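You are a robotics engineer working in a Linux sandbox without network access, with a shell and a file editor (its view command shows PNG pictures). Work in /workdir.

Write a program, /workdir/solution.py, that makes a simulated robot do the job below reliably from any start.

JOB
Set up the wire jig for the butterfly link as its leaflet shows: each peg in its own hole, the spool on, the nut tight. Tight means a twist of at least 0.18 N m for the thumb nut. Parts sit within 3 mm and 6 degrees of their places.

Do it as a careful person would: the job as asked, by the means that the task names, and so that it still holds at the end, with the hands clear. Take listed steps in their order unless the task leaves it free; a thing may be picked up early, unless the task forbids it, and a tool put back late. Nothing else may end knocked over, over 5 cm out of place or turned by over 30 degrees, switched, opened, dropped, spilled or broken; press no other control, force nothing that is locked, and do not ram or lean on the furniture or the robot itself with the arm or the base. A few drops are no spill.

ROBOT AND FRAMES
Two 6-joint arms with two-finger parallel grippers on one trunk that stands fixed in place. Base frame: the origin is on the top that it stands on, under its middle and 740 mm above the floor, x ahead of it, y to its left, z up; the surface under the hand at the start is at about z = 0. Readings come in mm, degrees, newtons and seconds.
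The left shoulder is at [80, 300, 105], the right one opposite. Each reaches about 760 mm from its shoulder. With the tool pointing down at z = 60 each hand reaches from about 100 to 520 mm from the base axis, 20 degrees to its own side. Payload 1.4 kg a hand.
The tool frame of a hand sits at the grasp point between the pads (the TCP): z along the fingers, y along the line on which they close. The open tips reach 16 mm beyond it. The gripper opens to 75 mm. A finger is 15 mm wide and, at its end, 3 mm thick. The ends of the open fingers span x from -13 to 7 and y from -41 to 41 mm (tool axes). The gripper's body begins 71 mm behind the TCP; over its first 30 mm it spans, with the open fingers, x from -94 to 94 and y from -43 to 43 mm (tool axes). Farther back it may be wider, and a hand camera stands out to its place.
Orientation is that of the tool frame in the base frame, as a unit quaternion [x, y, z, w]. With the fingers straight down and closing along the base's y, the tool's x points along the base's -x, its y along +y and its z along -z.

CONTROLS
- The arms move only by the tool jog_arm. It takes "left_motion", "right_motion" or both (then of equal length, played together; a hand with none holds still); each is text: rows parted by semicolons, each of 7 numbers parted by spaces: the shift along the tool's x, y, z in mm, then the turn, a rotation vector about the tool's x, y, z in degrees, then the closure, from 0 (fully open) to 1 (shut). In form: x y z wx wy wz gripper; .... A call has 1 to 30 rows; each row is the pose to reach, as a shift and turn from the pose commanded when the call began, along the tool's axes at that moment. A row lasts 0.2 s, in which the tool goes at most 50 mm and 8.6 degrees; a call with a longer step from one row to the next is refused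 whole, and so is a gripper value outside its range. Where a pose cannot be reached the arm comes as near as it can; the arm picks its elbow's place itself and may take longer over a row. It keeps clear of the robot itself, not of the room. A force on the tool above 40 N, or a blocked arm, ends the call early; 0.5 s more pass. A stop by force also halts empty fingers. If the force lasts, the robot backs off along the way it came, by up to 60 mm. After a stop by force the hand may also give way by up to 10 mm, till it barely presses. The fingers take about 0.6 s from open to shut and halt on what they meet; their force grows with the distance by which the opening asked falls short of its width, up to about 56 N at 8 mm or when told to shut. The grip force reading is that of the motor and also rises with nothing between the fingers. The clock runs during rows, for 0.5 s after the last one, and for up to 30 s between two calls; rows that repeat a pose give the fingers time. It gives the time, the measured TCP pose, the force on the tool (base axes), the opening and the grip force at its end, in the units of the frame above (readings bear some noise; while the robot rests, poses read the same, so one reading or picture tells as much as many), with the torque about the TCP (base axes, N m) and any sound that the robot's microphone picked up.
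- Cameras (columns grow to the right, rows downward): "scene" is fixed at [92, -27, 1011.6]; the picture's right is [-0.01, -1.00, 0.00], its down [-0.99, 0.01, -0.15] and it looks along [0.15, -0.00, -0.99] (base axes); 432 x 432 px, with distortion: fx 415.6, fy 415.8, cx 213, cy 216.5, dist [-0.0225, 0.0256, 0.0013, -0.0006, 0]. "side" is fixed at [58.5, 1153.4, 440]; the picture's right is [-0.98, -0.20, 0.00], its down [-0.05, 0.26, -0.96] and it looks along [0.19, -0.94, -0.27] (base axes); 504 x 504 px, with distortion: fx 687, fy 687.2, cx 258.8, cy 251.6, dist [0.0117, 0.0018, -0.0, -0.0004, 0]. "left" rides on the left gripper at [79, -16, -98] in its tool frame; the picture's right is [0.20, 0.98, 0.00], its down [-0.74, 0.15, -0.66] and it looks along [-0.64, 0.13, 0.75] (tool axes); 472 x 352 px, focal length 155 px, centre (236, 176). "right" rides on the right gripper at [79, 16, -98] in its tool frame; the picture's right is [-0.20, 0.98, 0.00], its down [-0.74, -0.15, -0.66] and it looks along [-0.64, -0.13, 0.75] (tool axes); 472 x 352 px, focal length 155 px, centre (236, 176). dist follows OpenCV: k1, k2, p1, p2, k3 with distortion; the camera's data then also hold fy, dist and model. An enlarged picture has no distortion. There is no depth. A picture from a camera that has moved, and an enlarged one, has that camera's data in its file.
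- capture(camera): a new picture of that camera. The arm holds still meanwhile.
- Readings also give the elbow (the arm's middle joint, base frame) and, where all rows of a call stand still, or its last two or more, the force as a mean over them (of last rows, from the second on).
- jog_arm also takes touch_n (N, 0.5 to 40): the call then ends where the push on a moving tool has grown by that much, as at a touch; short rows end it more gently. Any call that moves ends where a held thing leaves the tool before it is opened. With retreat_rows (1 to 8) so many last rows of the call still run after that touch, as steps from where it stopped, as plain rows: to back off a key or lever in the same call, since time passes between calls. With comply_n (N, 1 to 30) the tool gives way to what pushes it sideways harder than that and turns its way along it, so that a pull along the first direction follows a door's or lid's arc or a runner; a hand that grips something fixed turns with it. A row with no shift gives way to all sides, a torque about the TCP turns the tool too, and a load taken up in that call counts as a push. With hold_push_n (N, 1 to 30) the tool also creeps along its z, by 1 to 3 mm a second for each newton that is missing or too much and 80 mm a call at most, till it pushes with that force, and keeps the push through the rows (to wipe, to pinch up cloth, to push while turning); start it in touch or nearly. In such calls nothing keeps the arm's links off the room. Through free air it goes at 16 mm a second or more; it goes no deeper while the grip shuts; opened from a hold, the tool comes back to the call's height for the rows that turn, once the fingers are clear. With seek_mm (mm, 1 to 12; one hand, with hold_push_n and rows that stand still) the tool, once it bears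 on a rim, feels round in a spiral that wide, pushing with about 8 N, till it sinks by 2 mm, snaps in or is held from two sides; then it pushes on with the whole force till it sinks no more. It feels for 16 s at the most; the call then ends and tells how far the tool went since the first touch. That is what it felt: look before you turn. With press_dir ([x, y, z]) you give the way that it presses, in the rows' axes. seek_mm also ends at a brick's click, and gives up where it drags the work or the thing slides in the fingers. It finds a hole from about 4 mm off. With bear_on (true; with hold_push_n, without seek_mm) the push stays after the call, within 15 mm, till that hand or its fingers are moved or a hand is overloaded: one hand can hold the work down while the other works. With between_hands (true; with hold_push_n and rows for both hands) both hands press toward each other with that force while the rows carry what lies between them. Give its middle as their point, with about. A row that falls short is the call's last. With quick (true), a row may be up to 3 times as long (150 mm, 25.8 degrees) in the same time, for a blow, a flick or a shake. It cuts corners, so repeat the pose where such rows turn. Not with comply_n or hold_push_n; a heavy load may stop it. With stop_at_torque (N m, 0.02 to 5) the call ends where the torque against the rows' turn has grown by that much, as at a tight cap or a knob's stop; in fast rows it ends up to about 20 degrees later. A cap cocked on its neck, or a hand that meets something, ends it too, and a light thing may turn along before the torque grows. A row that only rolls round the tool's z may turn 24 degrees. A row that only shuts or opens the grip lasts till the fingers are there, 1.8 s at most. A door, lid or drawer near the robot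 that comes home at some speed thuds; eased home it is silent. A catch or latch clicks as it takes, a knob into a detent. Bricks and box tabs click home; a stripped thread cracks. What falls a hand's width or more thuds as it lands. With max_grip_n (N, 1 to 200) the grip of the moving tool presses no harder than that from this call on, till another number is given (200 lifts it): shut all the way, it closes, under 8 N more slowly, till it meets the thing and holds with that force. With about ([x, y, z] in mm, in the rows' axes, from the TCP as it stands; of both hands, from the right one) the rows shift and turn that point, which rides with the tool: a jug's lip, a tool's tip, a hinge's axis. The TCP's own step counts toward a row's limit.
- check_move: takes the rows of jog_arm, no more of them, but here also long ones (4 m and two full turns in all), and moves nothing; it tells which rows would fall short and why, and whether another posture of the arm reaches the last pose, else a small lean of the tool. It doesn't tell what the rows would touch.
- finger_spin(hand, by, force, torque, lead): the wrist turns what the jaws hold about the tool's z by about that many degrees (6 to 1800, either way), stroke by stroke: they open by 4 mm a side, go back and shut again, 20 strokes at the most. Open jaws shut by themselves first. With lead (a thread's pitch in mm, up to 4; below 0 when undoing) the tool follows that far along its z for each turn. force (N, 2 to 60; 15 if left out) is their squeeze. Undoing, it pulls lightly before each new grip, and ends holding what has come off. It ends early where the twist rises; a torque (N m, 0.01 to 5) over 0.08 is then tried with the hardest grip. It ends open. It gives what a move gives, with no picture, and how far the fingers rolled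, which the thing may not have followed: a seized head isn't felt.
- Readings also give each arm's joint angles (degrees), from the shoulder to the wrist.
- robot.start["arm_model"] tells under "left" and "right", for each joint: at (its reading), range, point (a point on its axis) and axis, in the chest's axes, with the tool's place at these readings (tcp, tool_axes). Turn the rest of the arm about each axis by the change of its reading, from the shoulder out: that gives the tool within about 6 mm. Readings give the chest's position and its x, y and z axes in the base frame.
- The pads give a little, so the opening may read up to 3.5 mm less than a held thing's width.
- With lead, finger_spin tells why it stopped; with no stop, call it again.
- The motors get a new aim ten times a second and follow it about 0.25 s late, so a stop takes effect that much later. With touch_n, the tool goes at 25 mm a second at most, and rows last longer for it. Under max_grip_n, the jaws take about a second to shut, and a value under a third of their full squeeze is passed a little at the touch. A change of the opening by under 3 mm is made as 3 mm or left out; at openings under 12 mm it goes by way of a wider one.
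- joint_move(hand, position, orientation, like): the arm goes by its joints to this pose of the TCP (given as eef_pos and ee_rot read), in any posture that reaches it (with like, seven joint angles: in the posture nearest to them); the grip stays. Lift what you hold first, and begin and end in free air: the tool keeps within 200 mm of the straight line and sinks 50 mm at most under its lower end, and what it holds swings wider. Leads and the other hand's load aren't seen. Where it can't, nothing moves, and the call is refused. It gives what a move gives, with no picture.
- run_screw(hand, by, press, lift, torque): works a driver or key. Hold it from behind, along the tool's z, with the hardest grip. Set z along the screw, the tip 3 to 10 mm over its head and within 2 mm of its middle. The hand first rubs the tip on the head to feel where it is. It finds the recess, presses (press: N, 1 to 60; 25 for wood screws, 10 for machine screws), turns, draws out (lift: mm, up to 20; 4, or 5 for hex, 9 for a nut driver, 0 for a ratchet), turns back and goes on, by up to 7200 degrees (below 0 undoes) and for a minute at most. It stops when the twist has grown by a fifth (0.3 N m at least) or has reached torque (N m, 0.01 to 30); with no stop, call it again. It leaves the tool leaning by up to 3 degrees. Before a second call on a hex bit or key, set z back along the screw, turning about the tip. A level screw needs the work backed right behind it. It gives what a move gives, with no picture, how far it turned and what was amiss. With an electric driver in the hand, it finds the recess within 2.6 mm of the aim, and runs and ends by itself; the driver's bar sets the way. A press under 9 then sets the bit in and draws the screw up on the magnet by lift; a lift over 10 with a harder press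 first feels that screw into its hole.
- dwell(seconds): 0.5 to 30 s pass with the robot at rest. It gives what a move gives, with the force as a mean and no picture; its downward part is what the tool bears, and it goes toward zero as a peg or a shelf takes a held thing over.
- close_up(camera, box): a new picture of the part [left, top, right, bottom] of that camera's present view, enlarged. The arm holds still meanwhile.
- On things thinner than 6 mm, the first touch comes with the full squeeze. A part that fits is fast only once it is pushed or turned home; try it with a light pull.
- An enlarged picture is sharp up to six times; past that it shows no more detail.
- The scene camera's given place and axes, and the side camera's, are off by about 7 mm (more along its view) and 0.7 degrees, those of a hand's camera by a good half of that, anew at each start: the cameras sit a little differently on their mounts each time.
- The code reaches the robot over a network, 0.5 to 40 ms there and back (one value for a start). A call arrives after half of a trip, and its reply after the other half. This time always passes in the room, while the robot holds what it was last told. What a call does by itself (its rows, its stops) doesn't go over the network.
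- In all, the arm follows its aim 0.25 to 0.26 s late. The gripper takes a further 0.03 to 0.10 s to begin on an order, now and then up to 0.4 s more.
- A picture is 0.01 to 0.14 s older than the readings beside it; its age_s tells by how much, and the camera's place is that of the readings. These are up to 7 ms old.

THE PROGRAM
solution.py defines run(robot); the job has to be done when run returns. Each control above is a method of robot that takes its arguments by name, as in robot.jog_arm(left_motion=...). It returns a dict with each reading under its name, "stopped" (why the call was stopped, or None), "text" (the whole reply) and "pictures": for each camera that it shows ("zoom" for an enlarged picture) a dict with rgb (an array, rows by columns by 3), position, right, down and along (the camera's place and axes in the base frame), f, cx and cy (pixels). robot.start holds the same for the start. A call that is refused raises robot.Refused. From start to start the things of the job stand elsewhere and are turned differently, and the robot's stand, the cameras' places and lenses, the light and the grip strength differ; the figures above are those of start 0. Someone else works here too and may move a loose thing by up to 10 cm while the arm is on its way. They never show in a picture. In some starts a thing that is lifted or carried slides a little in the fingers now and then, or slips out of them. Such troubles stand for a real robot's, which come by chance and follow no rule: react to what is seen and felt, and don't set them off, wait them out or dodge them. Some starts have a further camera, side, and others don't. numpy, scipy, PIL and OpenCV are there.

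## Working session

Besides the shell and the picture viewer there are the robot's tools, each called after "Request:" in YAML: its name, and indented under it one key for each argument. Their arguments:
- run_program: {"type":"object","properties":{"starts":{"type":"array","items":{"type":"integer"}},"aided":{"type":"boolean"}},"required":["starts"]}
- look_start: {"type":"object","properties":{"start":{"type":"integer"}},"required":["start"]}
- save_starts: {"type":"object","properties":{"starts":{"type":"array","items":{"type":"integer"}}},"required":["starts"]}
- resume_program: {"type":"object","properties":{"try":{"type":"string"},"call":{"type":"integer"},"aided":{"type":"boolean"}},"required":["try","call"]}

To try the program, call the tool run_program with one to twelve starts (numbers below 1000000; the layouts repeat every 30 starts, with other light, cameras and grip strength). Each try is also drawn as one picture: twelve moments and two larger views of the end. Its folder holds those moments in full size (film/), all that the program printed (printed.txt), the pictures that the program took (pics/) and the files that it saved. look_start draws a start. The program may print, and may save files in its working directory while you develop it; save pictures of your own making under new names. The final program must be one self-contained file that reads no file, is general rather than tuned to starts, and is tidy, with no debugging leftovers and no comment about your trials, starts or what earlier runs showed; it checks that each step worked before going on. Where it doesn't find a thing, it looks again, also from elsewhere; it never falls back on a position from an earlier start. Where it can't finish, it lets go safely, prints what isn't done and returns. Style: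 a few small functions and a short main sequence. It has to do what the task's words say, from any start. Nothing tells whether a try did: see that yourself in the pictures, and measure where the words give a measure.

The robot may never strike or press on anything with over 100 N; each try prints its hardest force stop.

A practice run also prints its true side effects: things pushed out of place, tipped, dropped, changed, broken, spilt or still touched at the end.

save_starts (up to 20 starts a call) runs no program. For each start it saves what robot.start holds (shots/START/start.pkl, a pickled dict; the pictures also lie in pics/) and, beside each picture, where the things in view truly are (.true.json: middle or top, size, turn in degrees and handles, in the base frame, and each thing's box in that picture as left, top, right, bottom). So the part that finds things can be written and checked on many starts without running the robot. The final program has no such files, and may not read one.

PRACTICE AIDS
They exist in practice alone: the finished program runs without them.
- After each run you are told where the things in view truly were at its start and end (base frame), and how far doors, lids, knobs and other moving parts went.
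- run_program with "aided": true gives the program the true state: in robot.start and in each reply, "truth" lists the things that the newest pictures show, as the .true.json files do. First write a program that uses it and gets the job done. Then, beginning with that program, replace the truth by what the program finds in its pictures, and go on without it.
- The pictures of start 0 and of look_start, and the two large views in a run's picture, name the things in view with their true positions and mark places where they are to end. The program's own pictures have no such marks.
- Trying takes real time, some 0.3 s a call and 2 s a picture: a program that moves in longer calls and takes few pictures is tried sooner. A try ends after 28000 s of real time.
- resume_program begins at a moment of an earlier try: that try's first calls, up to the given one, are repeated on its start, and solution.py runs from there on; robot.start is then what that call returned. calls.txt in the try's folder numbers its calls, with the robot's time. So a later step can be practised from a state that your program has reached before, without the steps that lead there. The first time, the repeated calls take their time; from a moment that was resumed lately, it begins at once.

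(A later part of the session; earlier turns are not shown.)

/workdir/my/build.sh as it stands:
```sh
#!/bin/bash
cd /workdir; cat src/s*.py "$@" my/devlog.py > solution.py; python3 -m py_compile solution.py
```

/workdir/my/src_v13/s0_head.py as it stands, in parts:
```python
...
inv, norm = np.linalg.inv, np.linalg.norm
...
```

Request:
run_program:
  starts: [4020,4021,4022,4023,4024,4025,4026,4027,4028,4029]

```text
start 4020: the program ran to its end; ended at 1058 s after 754 calls; force stops 0; side effects: none; picture: runs/050_start4020/film.png
truly, at the start (base frame, mm): small blue peg middle [166.0, -132.0, 15.0], turned -131.0 degrees; small blue peg middle [197.0, 52.0, 15.0], turned 40.0 degrees; small blue peg middle [436.0, -78.0, 25.0], turned -22.0 degrees; small blue peg middle [178.0, 88.0, 15.0], turned 149.0 degrees; medium red peg middle [392.0, 26.0, 25.0], turned 8.0 degrees; medium red peg middle [429.0, -171.0, 25.0], turned 71.0 degrees; large yellow peg middle [238.0, -253.0, 15.0], turned 32.0 degrees; large yellow peg middle [445.0, -10.0, 25.0], turned 154.0 degrees; copper wire spool middle [446.0, 221.0, 25.0], turned 96.0 degrees; brake collar middle [293.0, 279.0, 15.0], turned -116.0 degrees; thumb nut middle [226.0, 271.0, 17.0], turned -6.0 degrees; teal t-shirt middle [308.0, -470.0, 36.0], its own corners (two of the hem, then the upper outer ends) [[307.0, -549.0, 5.0], [304.0, -476.0, 5.0], [410.0, -427.0, 5.0], [228.0, -519.0, 5.0]], the middle of its top edge [337.0, -387.0, 9.0], 20% lying open; white basket middle [317.0, -473.0, 43.0], turned -4.0 degrees; wire jig middle [300.0, 82.0, 46.0], turned -94.0 degrees; short white ring cone middle [638.0, -325.0, 28.0], turned -94.0 degrees; tall white ring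 cone middle [671.0, -282.0, 40.0], turned -94.0 degrees
truly, at the end (base frame, mm): small blue peg middle [276.0, -3.0, 32.0], turned -150.0 degrees; small blue peg middle [284.0, 105.0, 32.0], turned 70.0 degrees; small blue peg middle [334.0, 47.0, 32.0], turned -8.0 degrees; small blue peg middle [298.0, 49.0, 32.0], turned 169.0 degrees; medium red peg middle [261.0, 34.0, 32.0], turned -83.0 degrees; medium red peg middle [264.0, 70.0, 32.0], turned 160.0 degrees; large yellow peg middle [313.0, 12.0, 32.0], turned -96.0 degrees; large yellow peg middle [319.0, 84.0, 32.0], turned 169.0 degrees; copper wire spool middle [305.0, 154.0, 43.0], turned -158.0 degrees; brake collar middle [305.0, 154.0, 62.0], turned -114.0 degrees; thumb nut middle [306.0, 154.0, 74.0], turned -8.0 degrees; teal t-shirt middle [308.0, -470.0, 36.0], its own corners (two of the hem, then the upper outer ends) [[307.0, -549.0, 5.0], [304.0, -476.0, 5.0], [410.0, -427.0, 5.0], [228.0, -519.0, 5.0]], the middle of its top edge [337.0, -387.0, 9.0], 20% lying open; white basket middle [317.0, -473.0, 43.0], turned -4.0 degrees; wire jig middle [300.0, 82.0, 46.0], turned -94.0 degrees

start 4021: the program ran to its end; ended at 1238 s after 854 calls; force stops 0; side effects: none; picture: runs/050_start4021/film.png
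truly, at the start (base frame, mm): small blue peg middle [162.0, -128.0, 15.0], turned -103.0 degrees; small blue peg middle [235.0, -233.0, 25.0], turned 136.0 degrees; small blue peg middle [431.0, 82.0, 25.0], turned 102.0 degrees; small blue peg middle [197.0, -189.0, 15.0], turned 60.0 degrees; medium red peg middle [476.0, -127.0, 25.0], turned 105.0 degrees; medium red peg middle [448.0, -246.0, 20.0], turned 99.0 degrees; large yellow peg middle [226.0, -303.0, 15.0], turned -173.0 degrees; large yellow peg middle [419.0, 9.0, 25.0], turned 22.0 degrees; copper wire spool middle [369.0, 190.0, 25.0], turned -86.0 degrees; brake collar middle [294.0, 231.0, 15.0], turned -148.0 degrees; thumb nut middle [200.0, 141.0, 17.0], turned 8.0 degrees; short brown ring cone middle [636.0, 327.0, 28.0], turned -86.0 degrees; teal t-shirt middle [371.0, -549.0, 36.0], its own corners (two of the hem, then the upper outer ends) [[380.0, -627.0, 5.0], [368.0, -556.0, 5.0], [466.0, -493.0, 5.0], [297.0, -608.0, 5.0]], the middle of its top edge [388.0, -463.0, 9.0], 20% lying open; white basket middle [380.0, -551.0, 43.0], turned 4.0 degrees; green project board middle [341.0, -7.0, 13.0], turned -86.0 degrees; short beige ring cone middle [629.0, 436.0, 28.0], turned -86.0 degrees
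truly, at the end (base frame, mm): small blue peg middle [328.0, -33.0, 32.0], turned -117.0 degrees; small blue peg middle [292.0, -36.0, 32.0], turned 167.0 degrees; small blue peg middle [278.0, -90.0, 32.0], turned 72.0 degrees; small blue peg middle [271.0, 17.0, 32.0], turned 15.0 degrees; medium red peg middle [255.0, -20.0, 32.0], turned 148.0 degrees; medium red peg middle [258.0, -56.0, 32.0], turned -116.0 degrees; large yellow peg middle [308.0, 2.0, 32.0], turned 160.0 degrees; large yellow peg middle [313.0, -70.0, 32.0], turned 7.0 degrees; copper wire spool middle [286.0, 69.0, 43.0], turned -71.0 degrees; brake collar middle [286.0, 69.0, 62.0], turned -142.0 degrees; thumb nut middle [286.0, 69.0, 74.0], turned 18.0 degrees; teal t-shirt middle [371.0, -549.0, 36.0], its own corners (two of the hem, then the upper outer ends) [[380.0, -627.0, 5.0], [368.0, -556.0, 5.0], [466.0, -493.0, 5.0], [297.0, -608.0, 5.0]], the middle of its top edge [388.0, -463.0, 9.0], 20% lying open; white basket middle [380.0, -551.0, 43.0], turned 4.0 degrees
Trying again: stopped in row 5 (right hand): the held thing left the tool; the commanded pose is now the measured one.

start 4022: the program ran to its end; ended at 1248 s after 898 calls; force stops 0; side effects: none; picture: runs/050_start4022/film.png
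truly, at the start (base frame, mm): small blue peg middle [222.0, -202.0, 25.0], turned 50.0 degrees; small blue peg middle [185.0, -146.0, 15.0], turned 97.0 degrees; small blue peg middle [476.0, -58.0, 25.0], turned -57.0 degrees; small blue peg middle [257.0, -255.0, 15.0], turned -163.0 degrees; medium red peg middle [489.0, 24.0, 25.0], turned 57.0 degrees; medium red peg middle [428.0, -277.0, 15.0], turned 142.0 degrees; large yellow peg middle [178.0, -225.0, 15.0], turned -26.0 degrees; large yellow peg middle [423.0, -70.0, 25.0], turned 10.0 degrees; copper wire spool middle [473.0, 158.0, 25.0], turned -20.0 degrees; brake collar middle [311.0, 207.0, 15.0], turned 138.0 degrees; thumb nut middle [231.0, 196.0, 7.0], turned -60.0 degrees; short white ring cone middle [623.0, -414.0, 28.0], turned -98.0 degrees; teal t-shirt middle [285.0, -538.0, 36.0], its own corners (two of the hem, then the upper outer ends) [[279.0, -617.0, 5.0], [280.0, -544.0, 5.0], [389.0, -502.0, 5.0], [201.0, -582.0, 5.0]], the middle of its top edge [319.0, -457.0, 9.0], 20% lying open; green project board middle [361.0, -1.0, 13.0], turned -98.0 degrees; white basket middle [294.0, -542.0, 43.0], turned -8.0 degrees; tall white ring cone middle [659.0, -374.0, 40.0], turned -98.0 degrees
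truly, at the end (base frame, mm): small blue peg middle [299.0, 37.0, 32.0], turned -173.0 degrees; small blue peg middle [345.0, -25.0, 32.0], turned 12.0 degrees; small blue peg middle [283.0, -70.0, 32.0], turned -43.0 degrees; small blue peg middle [309.0, -20.0, 32.0], turned 159.0 degrees; medium red peg middle [276.0, 4.0, 32.0], turned -48.0 degrees; medium red peg middle [271.0, -32.0, 32.0], turned -7.0 degrees; large yellow peg middle [322.0, -58.0, 32.0], turned 49.0 degrees; large yellow peg middle [332.0, 13.0, 32.0], turned 24.0 degrees; copper wire spool middle [325.0, 84.0, 43.0], turned -27.0 degrees; brake collar middle [325.0, 84.0, 62.0], turned 151.0 degrees; thumb nut middle [325.0, 84.0, 74.0], turned -68.0 degrees; teal t-shirt middle [285.0, -538.0, 36.0], its own corners (two of the hem, then the upper outer ends) [[279.0, -617.0, 5.0], [280.0, -544.0, 5.0], [389.0, -502.0, 5.0], [201.0, -582.0, 5.0]], the middle of its top edge [319.0, -457.0, 9.0], 20% lying open; white basket middle [294.0, -542.0, 43.0], turned -8.0 degrees
Trying again: stopped in row 3 (right hand): the held thing left the tool; the commanded pose is now the measured one.
Trying again: stopped in row 5 (left hand): the held thing left the tool; the commanded pose is now the measured one.

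start 4023: the program ran to its end; ended at 1428 s after 1002 calls; force stops 0; side effects: none; picture: runs/050_start4023/film.png
truly, at the start (base frame, mm): small blue peg middle [220.0, -202.0, 15.0], turned 25.0 degrees; small blue peg middle [209.0, -172.0, 15.0], turned 36.0 degrees; small blue peg middle [462.0, -62.0, 25.0], turned 39.0 degrees; small blue peg middle [354.0, -378.0, 15.0], turned 100.0 degrees; medium red peg middle [416.0, -72.0, 25.0], turned 170.0 degrees; medium red peg middle [426.0, -290.0, 29.0], turned -76.0 degrees; large yellow peg middle [287.0, -372.0, 15.0], turned 44.0 degrees; large yellow peg middle [493.0, -167.0, 25.0], turned -157.0 degrees; copper wire spool middle [444.0, 2.0, 25.0], turned 24.0 degrees; brake collar middle [170.0, 28.0, 13.0], turned -82.0 degrees; thumb nut middle [141.0, 129.0, 11.0], turned -59.0 degrees; short brown ring cone middle [573.0, 313.0, 28.0], turned -76.0 degrees; green project board middle [341.0, -67.0, 13.0], turned -76.0 degrees; tall brown ring cone middle [592.0, 364.0, 40.0], turned -76.0 degrees; tall beige ring cone middle [566.0, 471.0, 40.0], turned -76.0 degrees; wire jig middle [291.0, -72.0, 46.0], turned -76.0 degrees
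truly, at the end (base frame, mm): small blue peg middle [270.0, -54.0, 32.0], turned 18.0 degrees; small blue peg middle [335.0, -95.0, 32.0], turned 19.0 degrees; small blue peg middle [294.0, -159.0, 32.0], turned 22.0 degrees; small blue peg middle [299.0, -103.0, 32.0], turned 161.0 degrees; medium red peg middle [261.0, -93.0, 32.0], turned 132.0 degrees; medium red peg middle [268.0, -128.0, 32.0], turned 58.0 degrees; large yellow peg middle [325.0, -134.0, 32.0], turned 16.0 degrees; large yellow peg middle [310.0, -64.0, 32.0], turned -19.0 degrees; copper wire spool middle [277.0, 0.0, 43.0], turned -140.0 degrees; brake collar middle [277.0, 0.0, 62.0], turned -39.0 degrees; thumb nut middle [277.0, 0.0, 74.0], turned 103.0 degrees; teal t-shirt middle [464.0, -595.0, 36.0], its own corners (two of the hem, then the upper outer ends) [[488.0, -671.0, 5.0], [463.0, -603.0, 5.0], [549.0, -524.0, 5.0], [403.0, -666.0, 5.0]], the middle of its top edge [467.0, -508.0, 9.0], 20% lying open; white basket middle [474.0, -596.0, 43.0], turned 14.0 degrees; green project board middle [341.0, -68.0, 13.0], turned -76.0 degrees; wire jig middle [293.0, -71.0, 46.0], turned -78.0 degrees
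Trying again: the yellow peg is not where it was.
Trying again: stopped in row 7 (right hand): the held thing left the tool; the commanded pose is now the measured one.
Trying again: the collar is not in its place.
Trying again: no clear way for the right arm.
Trying again: no clear way for the right arm.

start 4024: the program ran to its end; ended at 1326 s after 899 calls; force stops 0; side effects: none; picture: runs/050_start4024/film.png
truly, at the start (base frame, mm): small blue peg middle [248.0, -244.0, 15.0], turned 172.0 degrees; small blue peg middle [256.0, -166.0, 25.0], turned 123.0 degrees; small blue peg middle [366.0, -14.0, 25.0], turned 24.0 degrees; small blue peg middle [126.0, -71.0, 15.0], turned -1.0 degrees; medium red peg middle [404.0, -44.0, 25.0], turned 51.0 degrees; medium red peg middle [509.0, -86.0, 25.0], turned 17.0 degrees; large yellow peg middle [293.0, -282.0, 15.0], turned 107.0 degrees; large yellow peg middle [260.0, 148.0, 25.0], turned -121.0 degrees; copper wire spool middle [228.0, 221.0, 25.0], turned -16.0 degrees; brake collar middle [140.0, 244.0, 13.0], turned 153.0 degrees; thumb nut middle [65.0, 112.0, 17.0], turned -27.0 degrees; short brown ring cone middle [309.0, 451.0, 28.0], turned -50.0 degrees; wire jig leaflet middle [485.0, 171.0, 133.0], turned -50.0 degrees; tall brown ring cone middle [303.0, 505.0, 40.0], turned -50.0 degrees; teal t-shirt middle [612.0, -412.0, 36.0], its own corners (two of the hem, then the upper outer ends) [[666.0, -470.0, 5.0], [614.0, -419.0, 5.0], [656.0, -311.0, 5.0], [588.0, -503.0, 5.0]], the middle of its top edge [576.0, -333.0, 9.0], 20% lying open; white basket middle [621.0, -408.0, 43.0], turned 40.0 degrees
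truly, at the end (base frame, mm): small blue peg middle [246.0, -44.0, 32.0], turned -147.0 degrees; small blue peg middle [198.0, -14.0, 32.0], turned 137.0 degrees; small blue peg middle [266.0, -97.0, 32.0], turned 23.0 degrees; small blue peg middle [273.0, -21.0, 32.0], turned -26.0 degrees; medium red peg middle [207.0, -53.0, 32.0], turned 140.0 degrees; medium red peg middle [230.0, -81.0, 32.0], turned -59.0 degrees; large yellow peg middle [282.0, -60.0, 32.0], turned 122.0 degrees; large yellow peg middle [237.0, -5.0, 32.0], turned -136.0 degrees; copper wire spool middle [179.0, 36.0, 43.0], turned 56.0 degrees; brake collar middle [179.0, 37.0, 62.0], turned 11.0 degrees; thumb nut middle [179.0, 37.0, 74.0], turned 9.0 degrees; short beige ring cone middle [238.0, 535.0, 28.0], turned -50.0 degrees; short brown ring cone middle [309.0, 451.0, 28.0], turned -50.0 degrees; tall brown ring cone middle [303.0, 505.0, 40.0], turned -50.0 degrees; wire jig leaflet middle [485.0, 171.0, 133.0], turned -50.0 degrees
Trying again: the collar is not in the fingers.
Trying again: the nut is not in the fingers.

start 4025: the program ran to its end; ended at 1333 s after 928 calls; force stops 0; side effects: none; picture: runs/050_start4025/film.png
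truly, at the start (base frame, mm): small blue peg middle [176.0, -178.0, 15.0], turned -115.0 degrees; small blue peg middle [195.0, -206.0, 15.0], turned -140.0 degrees; small blue peg middle [291.0, 122.0, 25.0], turned -23.0 degrees; small blue peg middle [239.0, -318.0, 7.0], turned -52.0 degrees; medium red peg middle [310.0, 164.0, 25.0], turned 101.0 degrees; medium red peg middle [443.0, -230.0, 15.0], turned 35.0 degrees; large yellow peg middle [345.0, -342.0, 15.0], turned 5.0 degrees; large yellow peg middle [414.0, 11.0, 25.0], turned -141.0 degrees; copper wire spool middle [170.0, 174.0, 25.0], turned -20.0 degrees; brake collar middle [147.0, 82.0, 15.0], turned -146.0 degrees; thumb nut middle [-10.0, 87.0, 7.0], turned 14.0 degrees; short beige ring cone middle [294.0, 509.0, 28.0], turned -55.0 degrees; tall beige ring cone middle [293.0, 563.0, 40.0], turned -55.0 degrees; tall brown ring cone middle [356.0, 472.0, 40.0], turned -55.0 degrees; short brown ring cone middle [357.0, 418.0, 28.0], turned -55.0 degrees; teal t-shirt middle [579.0, -469.0, 36.0], its own corners (two of the hem, then the upper outer ends) [[628.0, -531.0, 5.0], [580.0, -476.0, 5.0], [632.0, -372.0, 5.0], [547.0, -557.0, 5.0]], the middle of its top edge [551.0, -386.0, 9.0], 20% lying open
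truly, at the end (base frame, mm): small blue peg middle [249.0, -68.0, 32.0], turned -93.0 degrees; small blue peg middle [279.0, -48.0, 32.0], turned -110.0 degrees; small blue peg middle [203.0, -33.0, 32.0], turned 40.0 degrees; small blue peg middle [264.0, -123.0, 32.0], turned 54.0 degrees; medium red peg middle [209.0, -73.0, 32.0], turned 26.0 degrees; medium red peg middle [229.0, -103.0, 32.0], turned -130.0 degrees; large yellow peg middle [244.0, -28.0, 32.0], turned 79.0 degrees; large yellow peg middle [284.0, -88.0, 32.0], turned -172.0 degrees; copper wire spool middle [189.0, 19.0, 43.0], turned 46.0 degrees; brake collar middle [189.0, 19.0, 62.0], turned -131.0 degrees; thumb nut middle [190.0, 19.0, 74.0], turned 11.0 degrees; short beige ring cone middle [294.0, 509.0, 28.0], turned -55.0 degrees; tall beige ring cone middle [293.0, 563.0, 40.0], turned -55.0 degrees; tall brown ring cone middle [356.0, 472.0, 40.0], turned -55.0 degrees; short brown ring cone middle [357.0, 418.0, 28.0], turned -55.0 degrees; wire jig middle [230.0, -41.0, 46.0], turned -56.0 degrees
Trying again: the nut is not where it was.

start 4026: the program ran to its end; ended at 1108 s after 809 calls; force stops 0; side effects: none; picture: runs/050_start4026/film.png
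truly, at the start (base frame, mm): small blue peg middle [208.0, -120.0, 25.0], turned -15.0 degrees; small blue peg middle [172.0, -174.0, 7.0], turned 101.0 degrees; small blue peg middle [449.0, 167.0, 25.0], turned 136.0 degrees; small blue peg middle [243.0, -72.0, 25.0], turned -41.0 degrees; medium red peg middle [369.0, 89.0, 25.0], turned -149.0 degrees; medium red peg middle [479.0, -142.0, 25.0], turned -15.0 degrees; large yellow peg middle [267.0, -243.0, 15.0], turned 150.0 degrees; large yellow peg middle [465.0, -6.0, 25.0], turned 34.0 degrees; copper wire spool middle [437.0, 50.0, 25.0], turned 89.0 degrees; brake collar middle [230.0, 322.0, 15.0], turned 43.0 degrees; thumb nut middle [195.0, 229.0, 17.0], turned -30.0 degrees; teal t-shirt middle [378.0, -457.0, 36.0], its own corners (two of the hem, then the upper outer ends) [[391.0, -536.0, 5.0], [376.0, -465.0, 5.0], [471.0, -398.0, 5.0], [307.0, -520.0, 5.0]], the middle of its top edge [393.0, -371.0, 9.0], 20% lying open; white basket middle [388.0, -459.0, 43.0], turned 6.0 degrees; wire jig middle [277.0, 85.0, 46.0], turned -84.0 degrees; short brown ring cone middle [608.0, 428.0, 28.0], turned -84.0 degrees; wire jig leaflet middle [589.0, 83.0, 133.0], turned -83.0 degrees
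truly, at the end (base frame, mm): small blue peg middle [280.0, 53.0, 32.0], turned 17.0 degrees; small blue peg middle [267.0, -3.0, 32.0], turned -99.0 degrees; small blue peg middle [315.0, 56.0, 32.0], turned -148.0 degrees; small blue peg middle [256.0, 105.0, 32.0], turned -86.0 degrees; medium red peg middle [242.0, 67.0, 32.0], turned 105.0 degrees; medium red peg middle [246.0, 31.0, 32.0], turned 106.0 degrees; large yellow peg middle [294.0, 90.0, 32.0], turned -149.0 degrees; large yellow peg middle [301.0, 19.0, 32.0], turned 20.0 degrees; copper wire spool middle [269.0, 156.0, 43.0], turned -134.0 degrees; brake collar middle [268.0, 157.0, 62.0], turned 26.0 degrees; thumb nut middle [269.0, 157.0, 74.0], turned -38.0 degrees; teal t-shirt middle [378.0, -457.0, 36.0], its own corners (two of the hem, then the upper outer ends) [[391.0, -536.0, 5.0], [376.0, -465.0, 5.0], [471.0, -398.0, 5.0], [307.0, -520.0, 5.0]], the middle of its top edge [393.0, -371.0, 9.0], 20% lying open; white basket middle [388.0, -459.0, 43.0], turned 6.0 degrees; wire jig middle [276.0, 85.0, 46.0], turned -84.0 degrees

start 4027: the program ran to its end; ended at 1029 s after 732 calls; force stops 0; side effects: none; picture: runs/050_start4027/film.png
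truly, at the start (base frame, mm): small blue peg middle [318.0, -285.0, 15.0], turned 61.0 degrees; small blue peg middle [144.0, -83.0, 15.0], turned 136.0 degrees; small blue peg middle [468.0, -143.0, 25.0], turned 6.0 degrees; small blue peg middle [195.0, 33.0, 25.0], turned -167.0 degrees; medium red peg middle [359.0, -27.0, 25.0], turned -94.0 degrees; medium red peg middle [402.0, -226.0, 15.0], turned 151.0 degrees; large yellow peg middle [264.0, -201.0, 29.0], turned -88.0 degrees; large yellow peg middle [465.0, 18.0, 25.0], turned 6.0 degrees; copper wire spool middle [401.0, 194.0, 25.0], turned 149.0 degrees; brake collar middle [265.0, 311.0, 5.0], turned 1.0 degrees; thumb nut middle [218.0, 235.0, 17.0], turned 157.0 degrees; teal t-shirt middle [338.0, -505.0, 36.0], its own corners (two of the hem, then the upper outer ends) [[345.0, -584.0, 5.0], [335.0, -512.0, 5.0], [435.0, -453.0, 5.0], [263.0, -562.0, 5.0]], the middle of its top edge [359.0, -420.0, 9.0], 20% lying open; white basket middle [348.0, -508.0, 43.0], turned 2.0 degrees; short brown ring cone middle [633.0, 361.0, 28.0], turned -88.0 degrees; short white ring cone middle [653.0, -329.0, 28.0], turned -88.0 degrees; wire jig middle [277.0, 43.0, 46.0], turned -88.0 degrees
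truly, at the end (base frame, mm): small blue peg middle [258.0, 64.0, 32.0], turned 121.0 degrees; small blue peg middle [278.0, 11.0, 32.0], turned 167.0 degrees; small blue peg middle [261.0, -44.0, 32.0], turned -25.0 degrees; small blue peg middle [314.0, 11.0, 32.0], turned -151.0 degrees; medium red peg middle [242.0, 28.0, 32.0], turned -18.0 degrees; medium red peg middle [243.0, -9.0, 32.0], turned 150.0 degrees; large yellow peg middle [295.0, 47.0, 32.0], turned -58.0 degrees; large yellow peg middle [297.0, -25.0, 32.0], turned 7.0 degrees; copper wire spool middle [276.0, 115.0, 43.0], turned 175.0 degrees; brake collar middle [276.0, 115.0, 62.0], turned -59.0 degrees; thumb nut middle [275.0, 116.0, 74.0], turned 149.0 degrees; teal t-shirt middle [338.0, -505.0, 36.0], its own corners (two of the hem, then the upper outer ends) [[345.0, -584.0, 5.0], [335.0, -512.0, 5.0], [435.0, -453.0, 5.0], [263.0, -562.0, 5.0]], the middle of its top edge [359.0, -420.0, 9.0], 20% lying open; white basket middle [348.0, -508.0, 43.0], turned 2.0 degrees; wire jig middle [277.0, 43.0, 46.0], turned -88.0 degrees

start 4028: the program ran to its end; ended at 1019 s after 741 calls; force stops 0; side effects: none; picture: runs/050_start4028/film.png
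truly, at the start (base frame, mm): small blue peg middle [306.0, -280.0, 15.0], turned -99.0 degrees; small blue peg middle [205.0, -178.0, 25.0], turned -10.0 degrees; small blue peg middle [410.0, -157.0, 25.0], turned -91.0 degrees; small blue peg middle [344.0, -268.0, 15.0], turned 155.0 degrees; medium red peg middle [476.0, 101.0, 25.0], turned -141.0 degrees; medium red peg middle [453.0, -235.0, 25.0], turned 55.0 degrees; large yellow peg middle [250.0, -269.0, 15.0], turned -164.0 degrees; large yellow peg middle [402.0, -102.0, 25.0], turned -156.0 degrees; copper wire spool middle [437.0, 217.0, 25.0], turned -38.0 degrees; brake collar middle [272.0, 176.0, 15.0], turned -105.0 degrees; thumb nut middle [204.0, 211.0, 17.0], turned -68.0 degrees; teal t-shirt middle [339.0, -538.0, 36.0], its own corners (two of the hem, then the upper outer ends) [[343.0, -617.0, 5.0], [335.0, -545.0, 5.0], [437.0, -489.0, 5.0], [262.0, -593.0, 5.0]], the middle of its top edge [362.0, -454.0, 9.0], 20% lying open; white basket middle [348.0, -541.0, 43.0], turned 0.0 degrees; short brown ring cone middle [658.0, 319.0, 28.0], turned -90.0 degrees; green project board middle [343.0, 4.0, 13.0], turned -90.0 degrees; short white ring cone middle [658.0, -371.0, 28.0], turned -90.0 degrees
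truly, at the end (base frame, mm): small blue peg middle [275.0, 33.0, 32.0], turned 27.0 degrees; small blue peg middle [293.0, -21.0, 32.0], turned -4.0 degrees; small blue peg middle [329.0, -21.0, 32.0], turned -104.0 degrees; small blue peg middle [275.0, -75.0, 32.0], turned 108.0 degrees; medium red peg middle [257.0, -39.0, 32.0], turned 129.0 degrees; medium red peg middle [257.0, -3.0, 32.0], turned 77.0 degrees; large yellow peg middle [311.0, -57.0, 32.0], turned 165.0 degrees; large yellow peg middle [311.0, 15.0, 32.0], turned 140.0 degrees; copper wire spool middle [293.0, 84.0, 43.0], turned -19.0 degrees; brake collar middle [293.0, 84.0, 62.0], turned -77.0 degrees; thumb nut middle [293.0, 84.0, 74.0], turned -43.0 degrees; teal t-shirt middle [339.0, -538.0, 36.0], its own corners (two of the hem, then the upper outer ends) [[343.0, -617.0, 5.0], [335.0, -545.0, 5.0], [437.0, -489.0, 5.0], [262.0, -593.0, 5.0]], the middle of its top edge [362.0, -454.0, 9.0], 20% lying open; white basket middle [348.0, -541.0, 43.0], turned 0.0 degrees
Trying again: the spool is not where it was.

start 4029: the program ran to its end; ended at 1147 s after 839 calls; force stops 0; side effects: none; picture: runs/050_start4029/film.png
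truly, at the start (base frame, mm): small blue peg middle [174.0, 115.0, 15.0], turned 89.0 degrees; small blue peg middle [182.0, -33.0, 15.0], turned -98.0 degrees; small blue peg middle [425.0, 69.0, 25.0], turned -22.0 degrees; small blue peg middle [151.0, 8.0, 15.0], turned -168.0 degrees; medium red peg middle [404.0, 130.0, 25.0], turned 120.0 degrees; medium red peg middle [429.0, -88.0, 20.0], turned -92.0 degrees; large yellow peg middle [190.0, -121.0, 15.0], turned 130.0 degrees; large yellow peg middle [376.0, 228.0, 25.0], turned 179.0 degrees; copper wire spool middle [420.0, 306.0, 25.0], turned -44.0 degrees; brake collar middle [190.0, 270.0, 11.0], turned 92.0 degrees; thumb nut middle [230.0, 401.0, 11.0], turned 39.0 degrees; teal t-shirt middle [342.0, -408.0, 36.0], its own corners (two of the hem, then the upper outer ends) [[347.0, -487.0, 5.0], [338.0, -415.0, 5.0], [440.0, -357.0, 5.0], [266.0, -464.0, 5.0]], the middle of its top edge [364.0, -324.0, 9.0], 20% lying open; white basket middle [351.0, -411.0, 43.0], turned 1.0 degrees; wire jig middle [288.0, 141.0, 46.0], turned -89.0 degrees; green project board middle [338.0, 134.0, 13.0], turned -89.0 degrees; wire jig leaflet middle [605.0, 149.0, 133.0], turned -88.0 degrees
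truly, at the end (base frame, mm): small blue peg middle [325.0, 109.0, 32.0], turned 119.0 degrees; small blue peg middle [270.0, 162.0, 32.0], turned -60.0 degrees; small blue peg middle [272.0, 55.0, 32.0], turned -129.0 degrees; small blue peg middle [288.0, 109.0, 32.0], turned -138.0 degrees; medium red peg middle [253.0, 126.0, 32.0], turned 16.0 degrees; medium red peg middle [253.0, 90.0, 32.0], turned 162.0 degrees; large yellow peg middle [307.0, 73.0, 32.0], turned 79.0 degrees; large yellow peg middle [306.0, 145.0, 32.0], turned 160.0 degrees; copper wire spool middle [287.0, 213.0, 43.0], turned -44.0 degrees; brake collar middle [287.0, 213.0, 62.0], turned -138.0 degrees; thumb nut middle [287.0, 214.0, 74.0], turned -13.0 degrees; teal t-shirt middle [342.0, -408.0, 36.0], its own corners (two of the hem, then the upper outer ends) [[347.0, -487.0, 5.0], [338.0, -415.0, 5.0], [440.0, -357.0, 5.0], [266.0, -464.0, 5.0]], the middle of its top edge [364.0, -324.0, 9.0], 20% lying open; white basket middle [351.0, -411.0, 43.0], turned 1.0 degrees; wire jig middle [288.0, 141.0, 46.0], turned -89.0 degrees; green project board middle [338.0, 134.0, 13.0], turned -89.0 degrees
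```

```bash
cd /workdir && ls runs/050_start4023 | head; ls runs/050_start4023/film | head -20; tail -n 30 runs/050_start4023/calls.txt | cut -c1-330; cat my/calls.py
```

```text
calls.txt
film
film.png
pics
printed.txt
solution.py
00_0s.png
01_45s.png
02_86s.png
03_159s.png
04_221s.png
05_346s.png
06_476s.png
07_696s.png
08_813s.png
09_1014s.png
10_1186s.png
11_1428s.png
973 1388.8 s jog_arm
974 1390.8 s jog_arm
975 1395.3 s jog_arm
976 1396.4 s jog_arm
977 1397.9 s jog_arm
978 1402.8 s jog_arm
979 1402.8 s close_up
980 1402.9 s close_up
981 1405.0 s jog_arm
982 1406.1 s jog_arm
983 1407.2 s jog_arm
984 1408.3 s jog_arm
985 1409.4 s jog_arm
986 1410.3 s jog_arm
987 1411.2 s jog_arm
988 1412.1 s jog_arm
989 1413.1 s jog_arm
990 1414.0 s jog_arm
991 1415.0 s jog_arm
992 1415.9 s jog_arm
993 1416.8 s jog_arm
994 1417.9 s jog_arm
995 1419.4 s jog_arm
996 1421.3 s jog_arm
997 1423.0 s jog_arm
998 1424.7 s jog_arm
999 1426.4 s jog_arm
1000 1428.1 s jog_arm
1001 1428.1 s close_up
1002 1428.2 s close_up
# calls.py run a b
exec(open('/workdir/my/off.py').read())
import re
rb=Replay(sys.argv[1])
for a,b in zip(sys.argv[2::2],sys.argv[3::2]):
  for i in range(int(a),int(b)+1):
    nm,k,r=rb.log[i-1]
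    if nm=='jog_arm' and not isinstance(r,str):
        h='left' if 'left_motion' in k else 'right'
        ex=re.findall(r'\(row[^)]*\)',r['text'])
        print(i,h[0],np.array(k[h+'_motion'].split(';')[-1].split(),float).round(1).tolist(),r[h+'_eef_pos'],[round(x) for x in r[h+'_joint angles']],'F',r[h+'_ft_force'],r[h+'_moment'],r[h+'_opening'],*ex[:1],'STOP' if r['stopped'] else '')
```

View /workdir/runs/050_start4023/film.png

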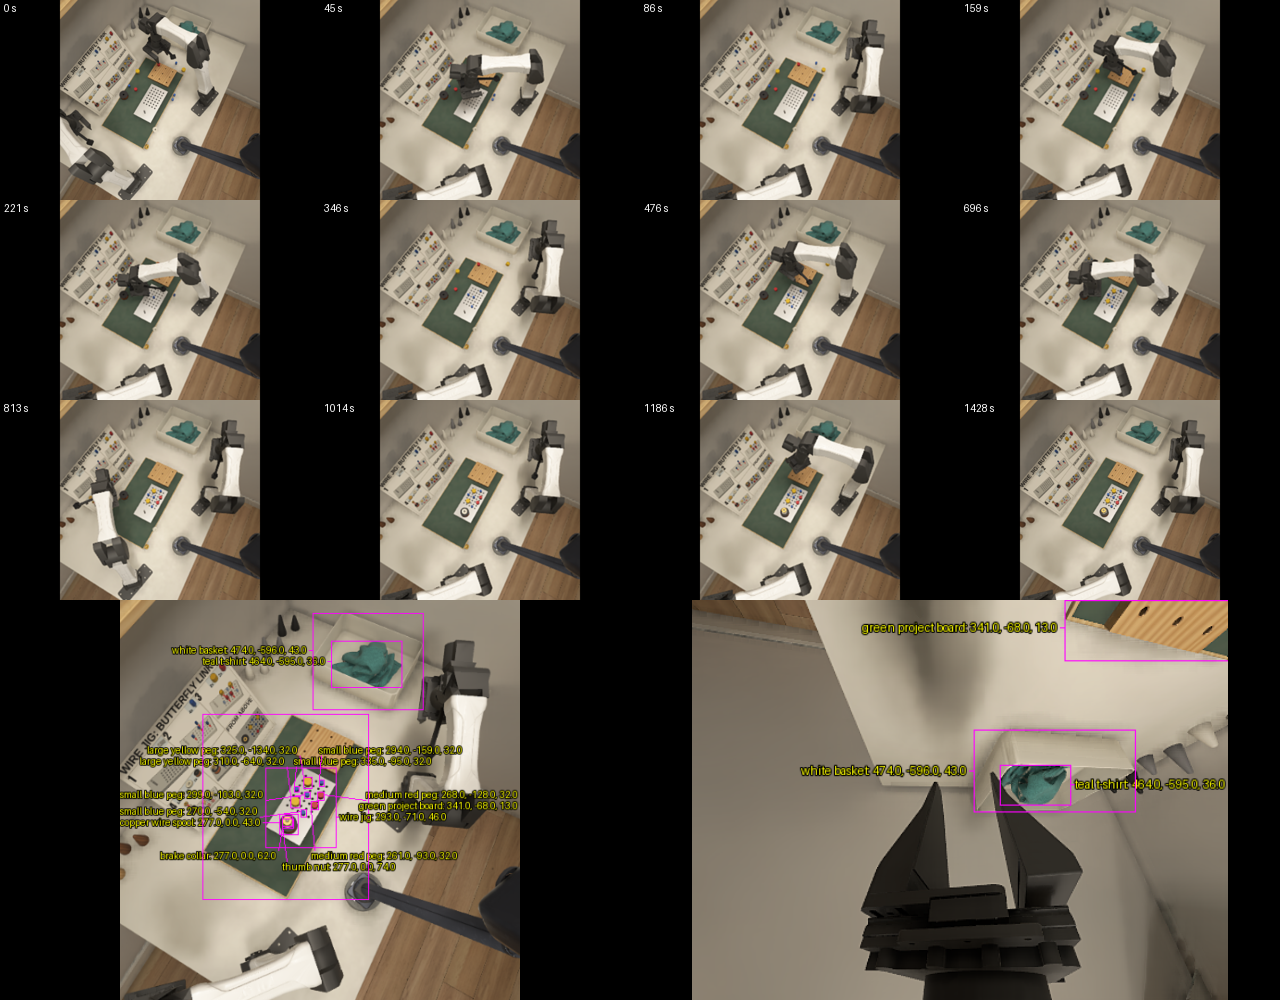

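```bash
cd /workdir && cat > my/pat.py <<'EOF'
import numpy as np, sys, itertools
P={"b":[(2,3),(0,3),(3,0),(3,6)],"r":[(4,2),(4,4)],"y":[(1,1),(1,5)]}
def check(name,v):
    p=np.array(v,float).reshape(-1,2); stud=p[8]
    want=[np.array([(-21.5+18*c,36-18*r) for r,c in P[k]]) for k in "bry"]
    best=None
    for a in np.radians(np.arange(-180,180,.1)):
        R=np.array([[np.cos(a),np.sin(a)],[-np.sin(a),np.cos(a)]]); q=(p-stud)@R.T+[-72.5,0]
        e=max(np.linalg.norm(w[:,None]-g[None],axis=2).min(1).max() for w,g in zip(want,(q[:4],q[4:6],q[6:8])))
        if best is None or e<best[0]: best=(e,np.degrees(a))
    print(name,'worst peg off by %.1f mm, jig at %.1f'%best)
for line in sys.stdin:
    w=line.split()
    if w: check(w[0],w[1:])
EOF
python3 my/pat.py <<'EOF'
4020 276 -3 284 105 334 47 298 49 261 34 264 70 313 12 319 84 305 154
4021 328 -33 292 -36 278 -90 271 17 255 -20 258 -56 308 2 313 -70 286 69
4022 299 37 345 -25 283 -70 309 -20 276 4 271 -32 322 -58 332 13 325 84
4023 270 -54 335 -95 294 -159 299 -103 261 -93 268 -128 325 -134 310 -64 277 0
4024 246 -44 198 -14 266 -97 273 -21 207 -53 230 -81 282 -60 237 -5 179 36
4025 249 -68 279 -48 203 -33 264 -123 209 -73 229 -103 244 -28 284 -88 189 19
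4026 280 53 267 -3 315 56 256 105 242 67 246 31 294 90 301 19 269 156
4027 258 64 278 11 261 -44 314 11 242 28 243 -9 295 47 297 -25 276 115
4028 275 33 293 -21 329 -21 275 -75 257 -39 257 -3 311 -57 311 15 293 84
4029 325 109 270 162 272 55 288 109 253 126 253 90 307 73 306 145 287 213
EOF
my/build.sh
```

```text
4020 worst peg off by 0.8 mm, jig at -93.8
4021 worst peg off by 0.8 mm, jig at -86.4
4022 worst peg off by 0.8 mm, jig at -98.8
4023 worst peg off by 0.8 mm, jig at -77.6
4024 worst peg off by 1.3 mm, jig at -50.3
4025 worst peg off by 1.2 mm, jig at -55.6
4026 worst peg off by 1.6 mm, jig at -84.2
4027 worst peg off by 1.0 mm, jig at -89.0
4028 worst peg off by 0.0 mm, jig at -90.0
4029 worst peg off by 1.3 mm, jig at -89.0
```

Request:
run_program:
  starts: [4023,4024]

```text
start 4023: the program ran to its end; ended at 1073 s after 789 calls; force stops 0; side effects: none; picture: runs/051_start4023/film.png
truly, at the start (base frame, mm): small blue peg middle [220.0, -202.0, 15.0], turned 25.0 degrees; small blue peg middle [209.0, -172.0, 15.0], turned 36.0 degrees; small blue peg middle [462.0, -62.0, 25.0], turned 39.0 degrees; small blue peg middle [354.0, -378.0, 15.0], turned 100.0 degrees; medium red peg middle [416.0, -72.0, 25.0], turned 170.0 degrees; medium red peg middle [426.0, -290.0, 29.0], turned -76.0 degrees; large yellow peg middle [287.0, -372.0, 15.0], turned 44.0 degrees; large yellow peg middle [493.0, -167.0, 25.0], turned -157.0 degrees; copper wire spool middle [444.0, 2.0, 25.0], turned 24.0 degrees; brake collar middle [170.0, 28.0, 13.0], turned -82.0 degrees; thumb nut middle [141.0, 129.0, 11.0], turned -59.0 degrees; short brown ring cone middle [573.0, 313.0, 28.0], turned -76.0 degrees; green project board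 middle [341.0, -67.0, 13.0], turned -76.0 degrees; tall brown ring cone middle [592.0, 364.0, 40.0], turned -76.0 degrees; tall beige ring cone middle [566.0, 471.0, 40.0], turned -76.0 degrees; wire jig middle [291.0, -72.0, 46.0], turned -76.0 degrees
truly, at the end (base frame, mm): small blue peg middle [269.0, -54.0, 32.0], turned 25.0 degrees; small blue peg middle [334.0, -94.0, 32.0], turned 12.0 degrees; small blue peg middle [294.0, -159.0, 32.0], turned 22.0 degrees; small blue peg middle [299.0, -102.0, 32.0], turned 165.0 degrees; medium red peg middle [260.0, -93.0, 32.0], turned -24.0 degrees; medium red peg middle [268.0, -128.0, 32.0], turned -137.0 degrees; large yellow peg middle [308.0, -63.0, 32.0], turned 103.0 degrees; large yellow peg middle [324.0, -133.0, 32.0], turned -29.0 degrees; copper wire spool middle [274.0, 0.0, 43.0], turned -25.0 degrees; brake collar middle [274.0, -1.0, 62.0], turned -40.0 degrees; thumb nut middle [275.0, 0.0, 74.0], turned -18.0 degrees; teal t-shirt middle [464.0, -595.0, 36.0], its own corners (two of the hem, then the upper outer ends) [[488.0, -671.0, 5.0], [463.0, -603.0, 5.0], [549.0, -524.0, 5.0], [403.0, -666.0, 5.0]], the middle of its top edge [467.0, -508.0, 9.0], 20% lying open; white basket middle [474.0, -596.0, 43.0], turned 14.0 degrees; green project board middle [341.0, -67.0, 13.0], turned -76.0 degrees; wire jig middle [291.0, -71.0, 46.0], turned -77.0 degrees
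Trying again: the spool is not where it was.

start 4024: the program ran to its end; ended at 2715 s after 1656 calls; force stops 0; side effects: none; picture: runs/051_start4024/film.png
truly, at the start (base frame, mm): small blue peg middle [248.0, -244.0, 15.0], turned 172.0 degrees; small blue peg middle [256.0, -166.0, 25.0], turned 123.0 degrees; small blue peg middle [366.0, -14.0, 25.0], turned 24.0 degrees; small blue peg middle [126.0, -71.0, 15.0], turned -1.0 degrees; medium red peg middle [404.0, -44.0, 25.0], turned 51.0 degrees; medium red peg middle [509.0, -86.0, 25.0], turned 17.0 degrees; large yellow peg middle [293.0, -282.0, 15.0], turned 107.0 degrees; large yellow peg middle [260.0, 148.0, 25.0], turned -121.0 degrees; copper wire spool middle [228.0, 221.0, 25.0], turned -16.0 degrees; brake collar middle [140.0, 244.0, 13.0], turned 153.0 degrees; thumb nut middle [65.0, 112.0, 17.0], turned -27.0 degrees; short brown ring cone middle [309.0, 451.0, 28.0], turned -50.0 degrees; wire jig leaflet middle [485.0, 171.0, 133.0], turned -50.0 degrees; tall brown ring cone middle [303.0, 505.0, 40.0], turned -50.0 degrees; teal t-shirt middle [612.0, -412.0, 36.0], its own corners (two of the hem, then the upper outer ends) [[666.0, -470.0, 5.0], [614.0, -419.0, 5.0], [656.0, -311.0, 5.0], [588.0, -503.0, 5.0]], the middle of its top edge [576.0, -333.0, 9.0], 20% lying open; white basket middle [621.0, -408.0, 43.0], turned 40.0 degrees
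truly, at the end (base frame, mm): small blue peg middle [246.0, -44.0, 32.0], turned -142.0 degrees; small blue peg middle [197.0, -14.0, 32.0], turned 137.0 degrees; small blue peg middle [266.0, -97.0, 32.0], turned 24.0 degrees; small blue peg middle [273.0, -21.0, 32.0], turned -16.0 degrees; medium red peg middle [206.0, -53.0, 32.0], turned 142.0 degrees; medium red peg middle [229.0, -81.0, 32.0], turned -59.0 degrees; large yellow peg middle [282.0, -60.0, 32.0], turned 122.0 degrees; large yellow peg middle [236.0, -5.0, 32.0], turned -133.0 degrees; copper wire spool middle [179.0, 36.0, 43.0], turned 58.0 degrees; brake collar middle [130.0, 256.0, 5.0], turned 147.0 degrees; thumb nut middle [65.0, 112.0, 17.0], turned -27.0 degrees; short beige ring cone middle [238.0, 535.0, 28.0], turned -50.0 degrees; short brown ring cone middle [309.0, 451.0, 28.0], turned -50.0 degrees; tall brown ring cone middle [303.0, 505.0, 40.0], turned -50.0 degrees; wire jig leaflet middle [485.0, 171.0, 133.0], turned -50.0 degrees
Trying again: the collar is not in the fingers.
Trying again: no way to take the collar.
Trying again: no way to take the collar.
Trying again: no way to take the collar.
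Trying again: no way to take the collar.
Trying again: no way to take the collar.
Trying again: no way to take the collar.
Trying again: no way to take the collar.
Trying again: no way to take the collar.
Trying again: no way to take the collar.
Trying again: no way to take the collar.
Trying again: no way to take the collar.
Trying again: no way to take the collar.
Trying again: no way to take the collar.
Trying again: no way to take the collar.
Trying again: no way to take the collar.
Trying again: no way to take the collar.
Trying again: no way to take the collar.
Trying again: the left hand did not get there.
Trying again: no way to take the collar.
Stopped: the collar could not be fitted.
Not fitted: collar, nut
```

```bash
cd /workdir && cat my/n.sh && grep -n "collar" runs/051_start4024/notes.txt | cut -c1-220 | head -40
```

```text
#!/bin/bash
# notes of a run between two calls: n.sh 015_start0 170 212 [exclude]
awk -v a=$2 -v b=$3 '$1>=a && $1<=b' /workdir/runs/$1/notes.txt | grep -vE "${4:-zzzz}|survey [a-z]+ \[\]" | sed -E 's/raw \[[^]]*\] moved/mv/; s/([0-9]+[0-9]\.[0-9])[0-9]+/\1/g; s/ +/ /g; s/\[ /[/g; s/ \]/]/g; s/\.0,/,/g; s/, /,/g; s/\. / /g' | cut -c1-170
10:91 survey collar [([-256.0, 103.0, 14.0], 44, 0.93), ([21.0, -0.0, 43.0], 90, 0.36), ([6.0, 11.0, 43.0], 90, 0.32), ([30.0, -24.0, 43.0], 90, 0.36)]
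254:498 plan collar [-256.05  103.36   13.5 ] 44 left cost 32.58 8.38 hold [ 0.5  -2.29 24.76] [-0.   -0.98 -0.21] open 18.30 [ 54.53   4.34 122.92  84.59  85.43 -86.35]
255:507 sight collar [-270.01  103.05   13.  ] raw 14.36 moved [-13.96  -0.31  -0.5 ] tilt 41.18 turned 3.37 score 1.50
257:507 plan collar [-270.01  103.05   13.  ] 41 right cost 30.59 7.59 hold [ 0.5 -0.  27. ] [-0.  1. -0.] open 17.00 [63.5  49.59 63.79 41.96 45.45 33.25]
258:520 sight collar [-261.68  105.3    13.5 ] raw 9.66 moved [8.33 2.25 0.5 ] tilt 47.05 turned 6.03 score 1.06
260:524 sight collar [-270.9   101.47   13.12] raw 20.66 moved [-0.89 -1.58 -0.38] tilt 44.80 turned 2.35 score 0.95
261:535 sight collar [-270.46  100.51   12.07] raw 16.21 moved [ 0.44 -0.96 -1.05] tilt 51.69 turned 7.65 score 0.91
262:543 sight collar [-271.94  101.08   13.36] raw 15.86 moved [-1.48  0.58  1.29] tilt 43.05 turned 9.46 score 0.91
263:549 sight collar [-275.39   98.31   14.14] raw 12.10 moved [-3.45 -2.77  0.78] tilt 26.38 turned 16.70 score 1.15
265:556 TROUBLE the collar is not in the fingers
269:581 survey collar [([-272.0, 104.0, 4.0], 0, 1.45), ([38.0, -21.0, 43.0], 90, 0.2), ([7.0, -2.0, 44.0], 75, 0.36), ([-103.0, 36.0, 43.0], 90, 0.0)]
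271:588 SEATED collar [-5.39 -7.   -7.48] 1.17 -0.17
272:588 TROUBLE no way to take the collar
276:610 survey collar [([-272.0, 104.0, 4.0], 0, 1.45), ([38.0, -21.0, 43.0], 90, 0.2), ([6.0, -9.0, 44.0], 75, 0.38), ([-92.0, 43.0, 43.0], 90, 0.41)]
278:617 SEATED collar [  8.23   6.99 -10.21] 12.10 -0.14
279:617 TROUBLE no way to take the collar
283:639 survey collar [([-272.0, 104.0, 4.0], 0, 1.45), ([38.0, -21.0, 43.0], 90, 0.19), ([7.0, -2.0, 44.0], 74, 0.38), ([49.0, 4.0, 44.0], 73, 0.21)]
285:646 SEATED collar [ 7.87  6.51 -1.65] 0.37 -0.21
286:646 TROUBLE no way to take the collar
290:668 survey collar [([-272.0, 104.0, 4.0], 0, 1.45), ([38.0, -21.0, 43.0], 90, 0.2), ([7.0, -3.0, 44.0], 75, 0.38), ([-103.0, 29.0, 43.0], 90, 0.0)]
292:675 SEATED collar [ 8.03  6.88 -3.48] 1.79 -0.20
293:675 TROUBLE no way to take the collar
297:697 survey collar [([-272.0, 104.0, 4.0], 0, 1.45), ([38.0, -21.0, 43.0], 90, 0.19), ([7.0, -2.0, 44.0], 74, 0.37), ([75.0, -13.0, 43.0], 90, 0.57)]
299:704 SEATED collar [ 7.69  6.88 -4.75] 3.25 -0.15
300:704 TROUBLE no way to take the collar
304:726 survey collar [([-272.0, 104.0, 4.0], 0, 1.45), ([38.0, -21.0, 43.0], 90, 0.19), ([7.0, -2.0, 44.0], 74, 0.37), ([75.0, -13.0, 43.0], 90, 0.56)]
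306:733 SEATED collar [-5.34 -7.07 -8.65] 1.71 -0.17
307:733 TROUBLE no way to take the collar
311:755 survey collar [([-272.0, 104.0, 4.0], 0, 1.45), ([38.0, -21.0, 43.0], 90, 0.21), ([7.0, -2.0, 44.0], 74, 0.39), ([-92.0, 43.0, 43.0], 90, 0.45)]
313:762 SEATED collar [-4.73 -6.2  -7.82] 1.47 -0.16
314:762 TROUBLE no way to take the collar
318:784 survey collar [([-272.0, 104.0, 4.0], 0, 1.45), ([38.0, -21.0, 43.0], 90, 0.21), ([5.0, -8.0, 44.0], 74, 0.38), ([-103.0, 28.0, 43.0], 90, 0.0)]
319:799 survey collar [([-272.0, 104.0, 4.0], 0, 1.45), ([403.0, -151.0, 15.0], 90, 0.6), ([38.0, -21.0, 43.0], 90, 0.19), ([7.0, -2.0, 44.0], 74, 0.37)]
321:806 SEATED collar [7.38 6.48 1.98] 2.73 -0.24
322:806 TROUBLE no way to take the collar
326:828 survey collar [([-272.0, 104.0, 4.0], 0, 1.45), ([38.0, -21.0, 43.0], 90, 0.19), ([6.0, -9.0, 44.0], 75, 0.37), ([49.0, 4.0, 44.0], 73, 0.22)]
327:843 survey collar [([-272.0, 104.0, 4.0], 0, 1.45), ([403.0, -151.0, 15.0], 90, 0.6), ([38.0, -21.0, 43.0], 90, 0.2), ([6.0, -9.0, 44.0], 75, 0.37)]
329:850 SEATED collar [ 7.8   6.67 -1.33] 2.64 -0.20
330:850 TROUBLE no way to take the collar
334:872 survey collar [([-272.0, 104.0, 4.0], 0, 1.45), ([38.0, -21.0, 43.0], 90, 0.21), ([7.0, -2.0, 44.0], 74, 0.36), ([-92.0, 43.0, 43.0], 90, 0.44)]
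```

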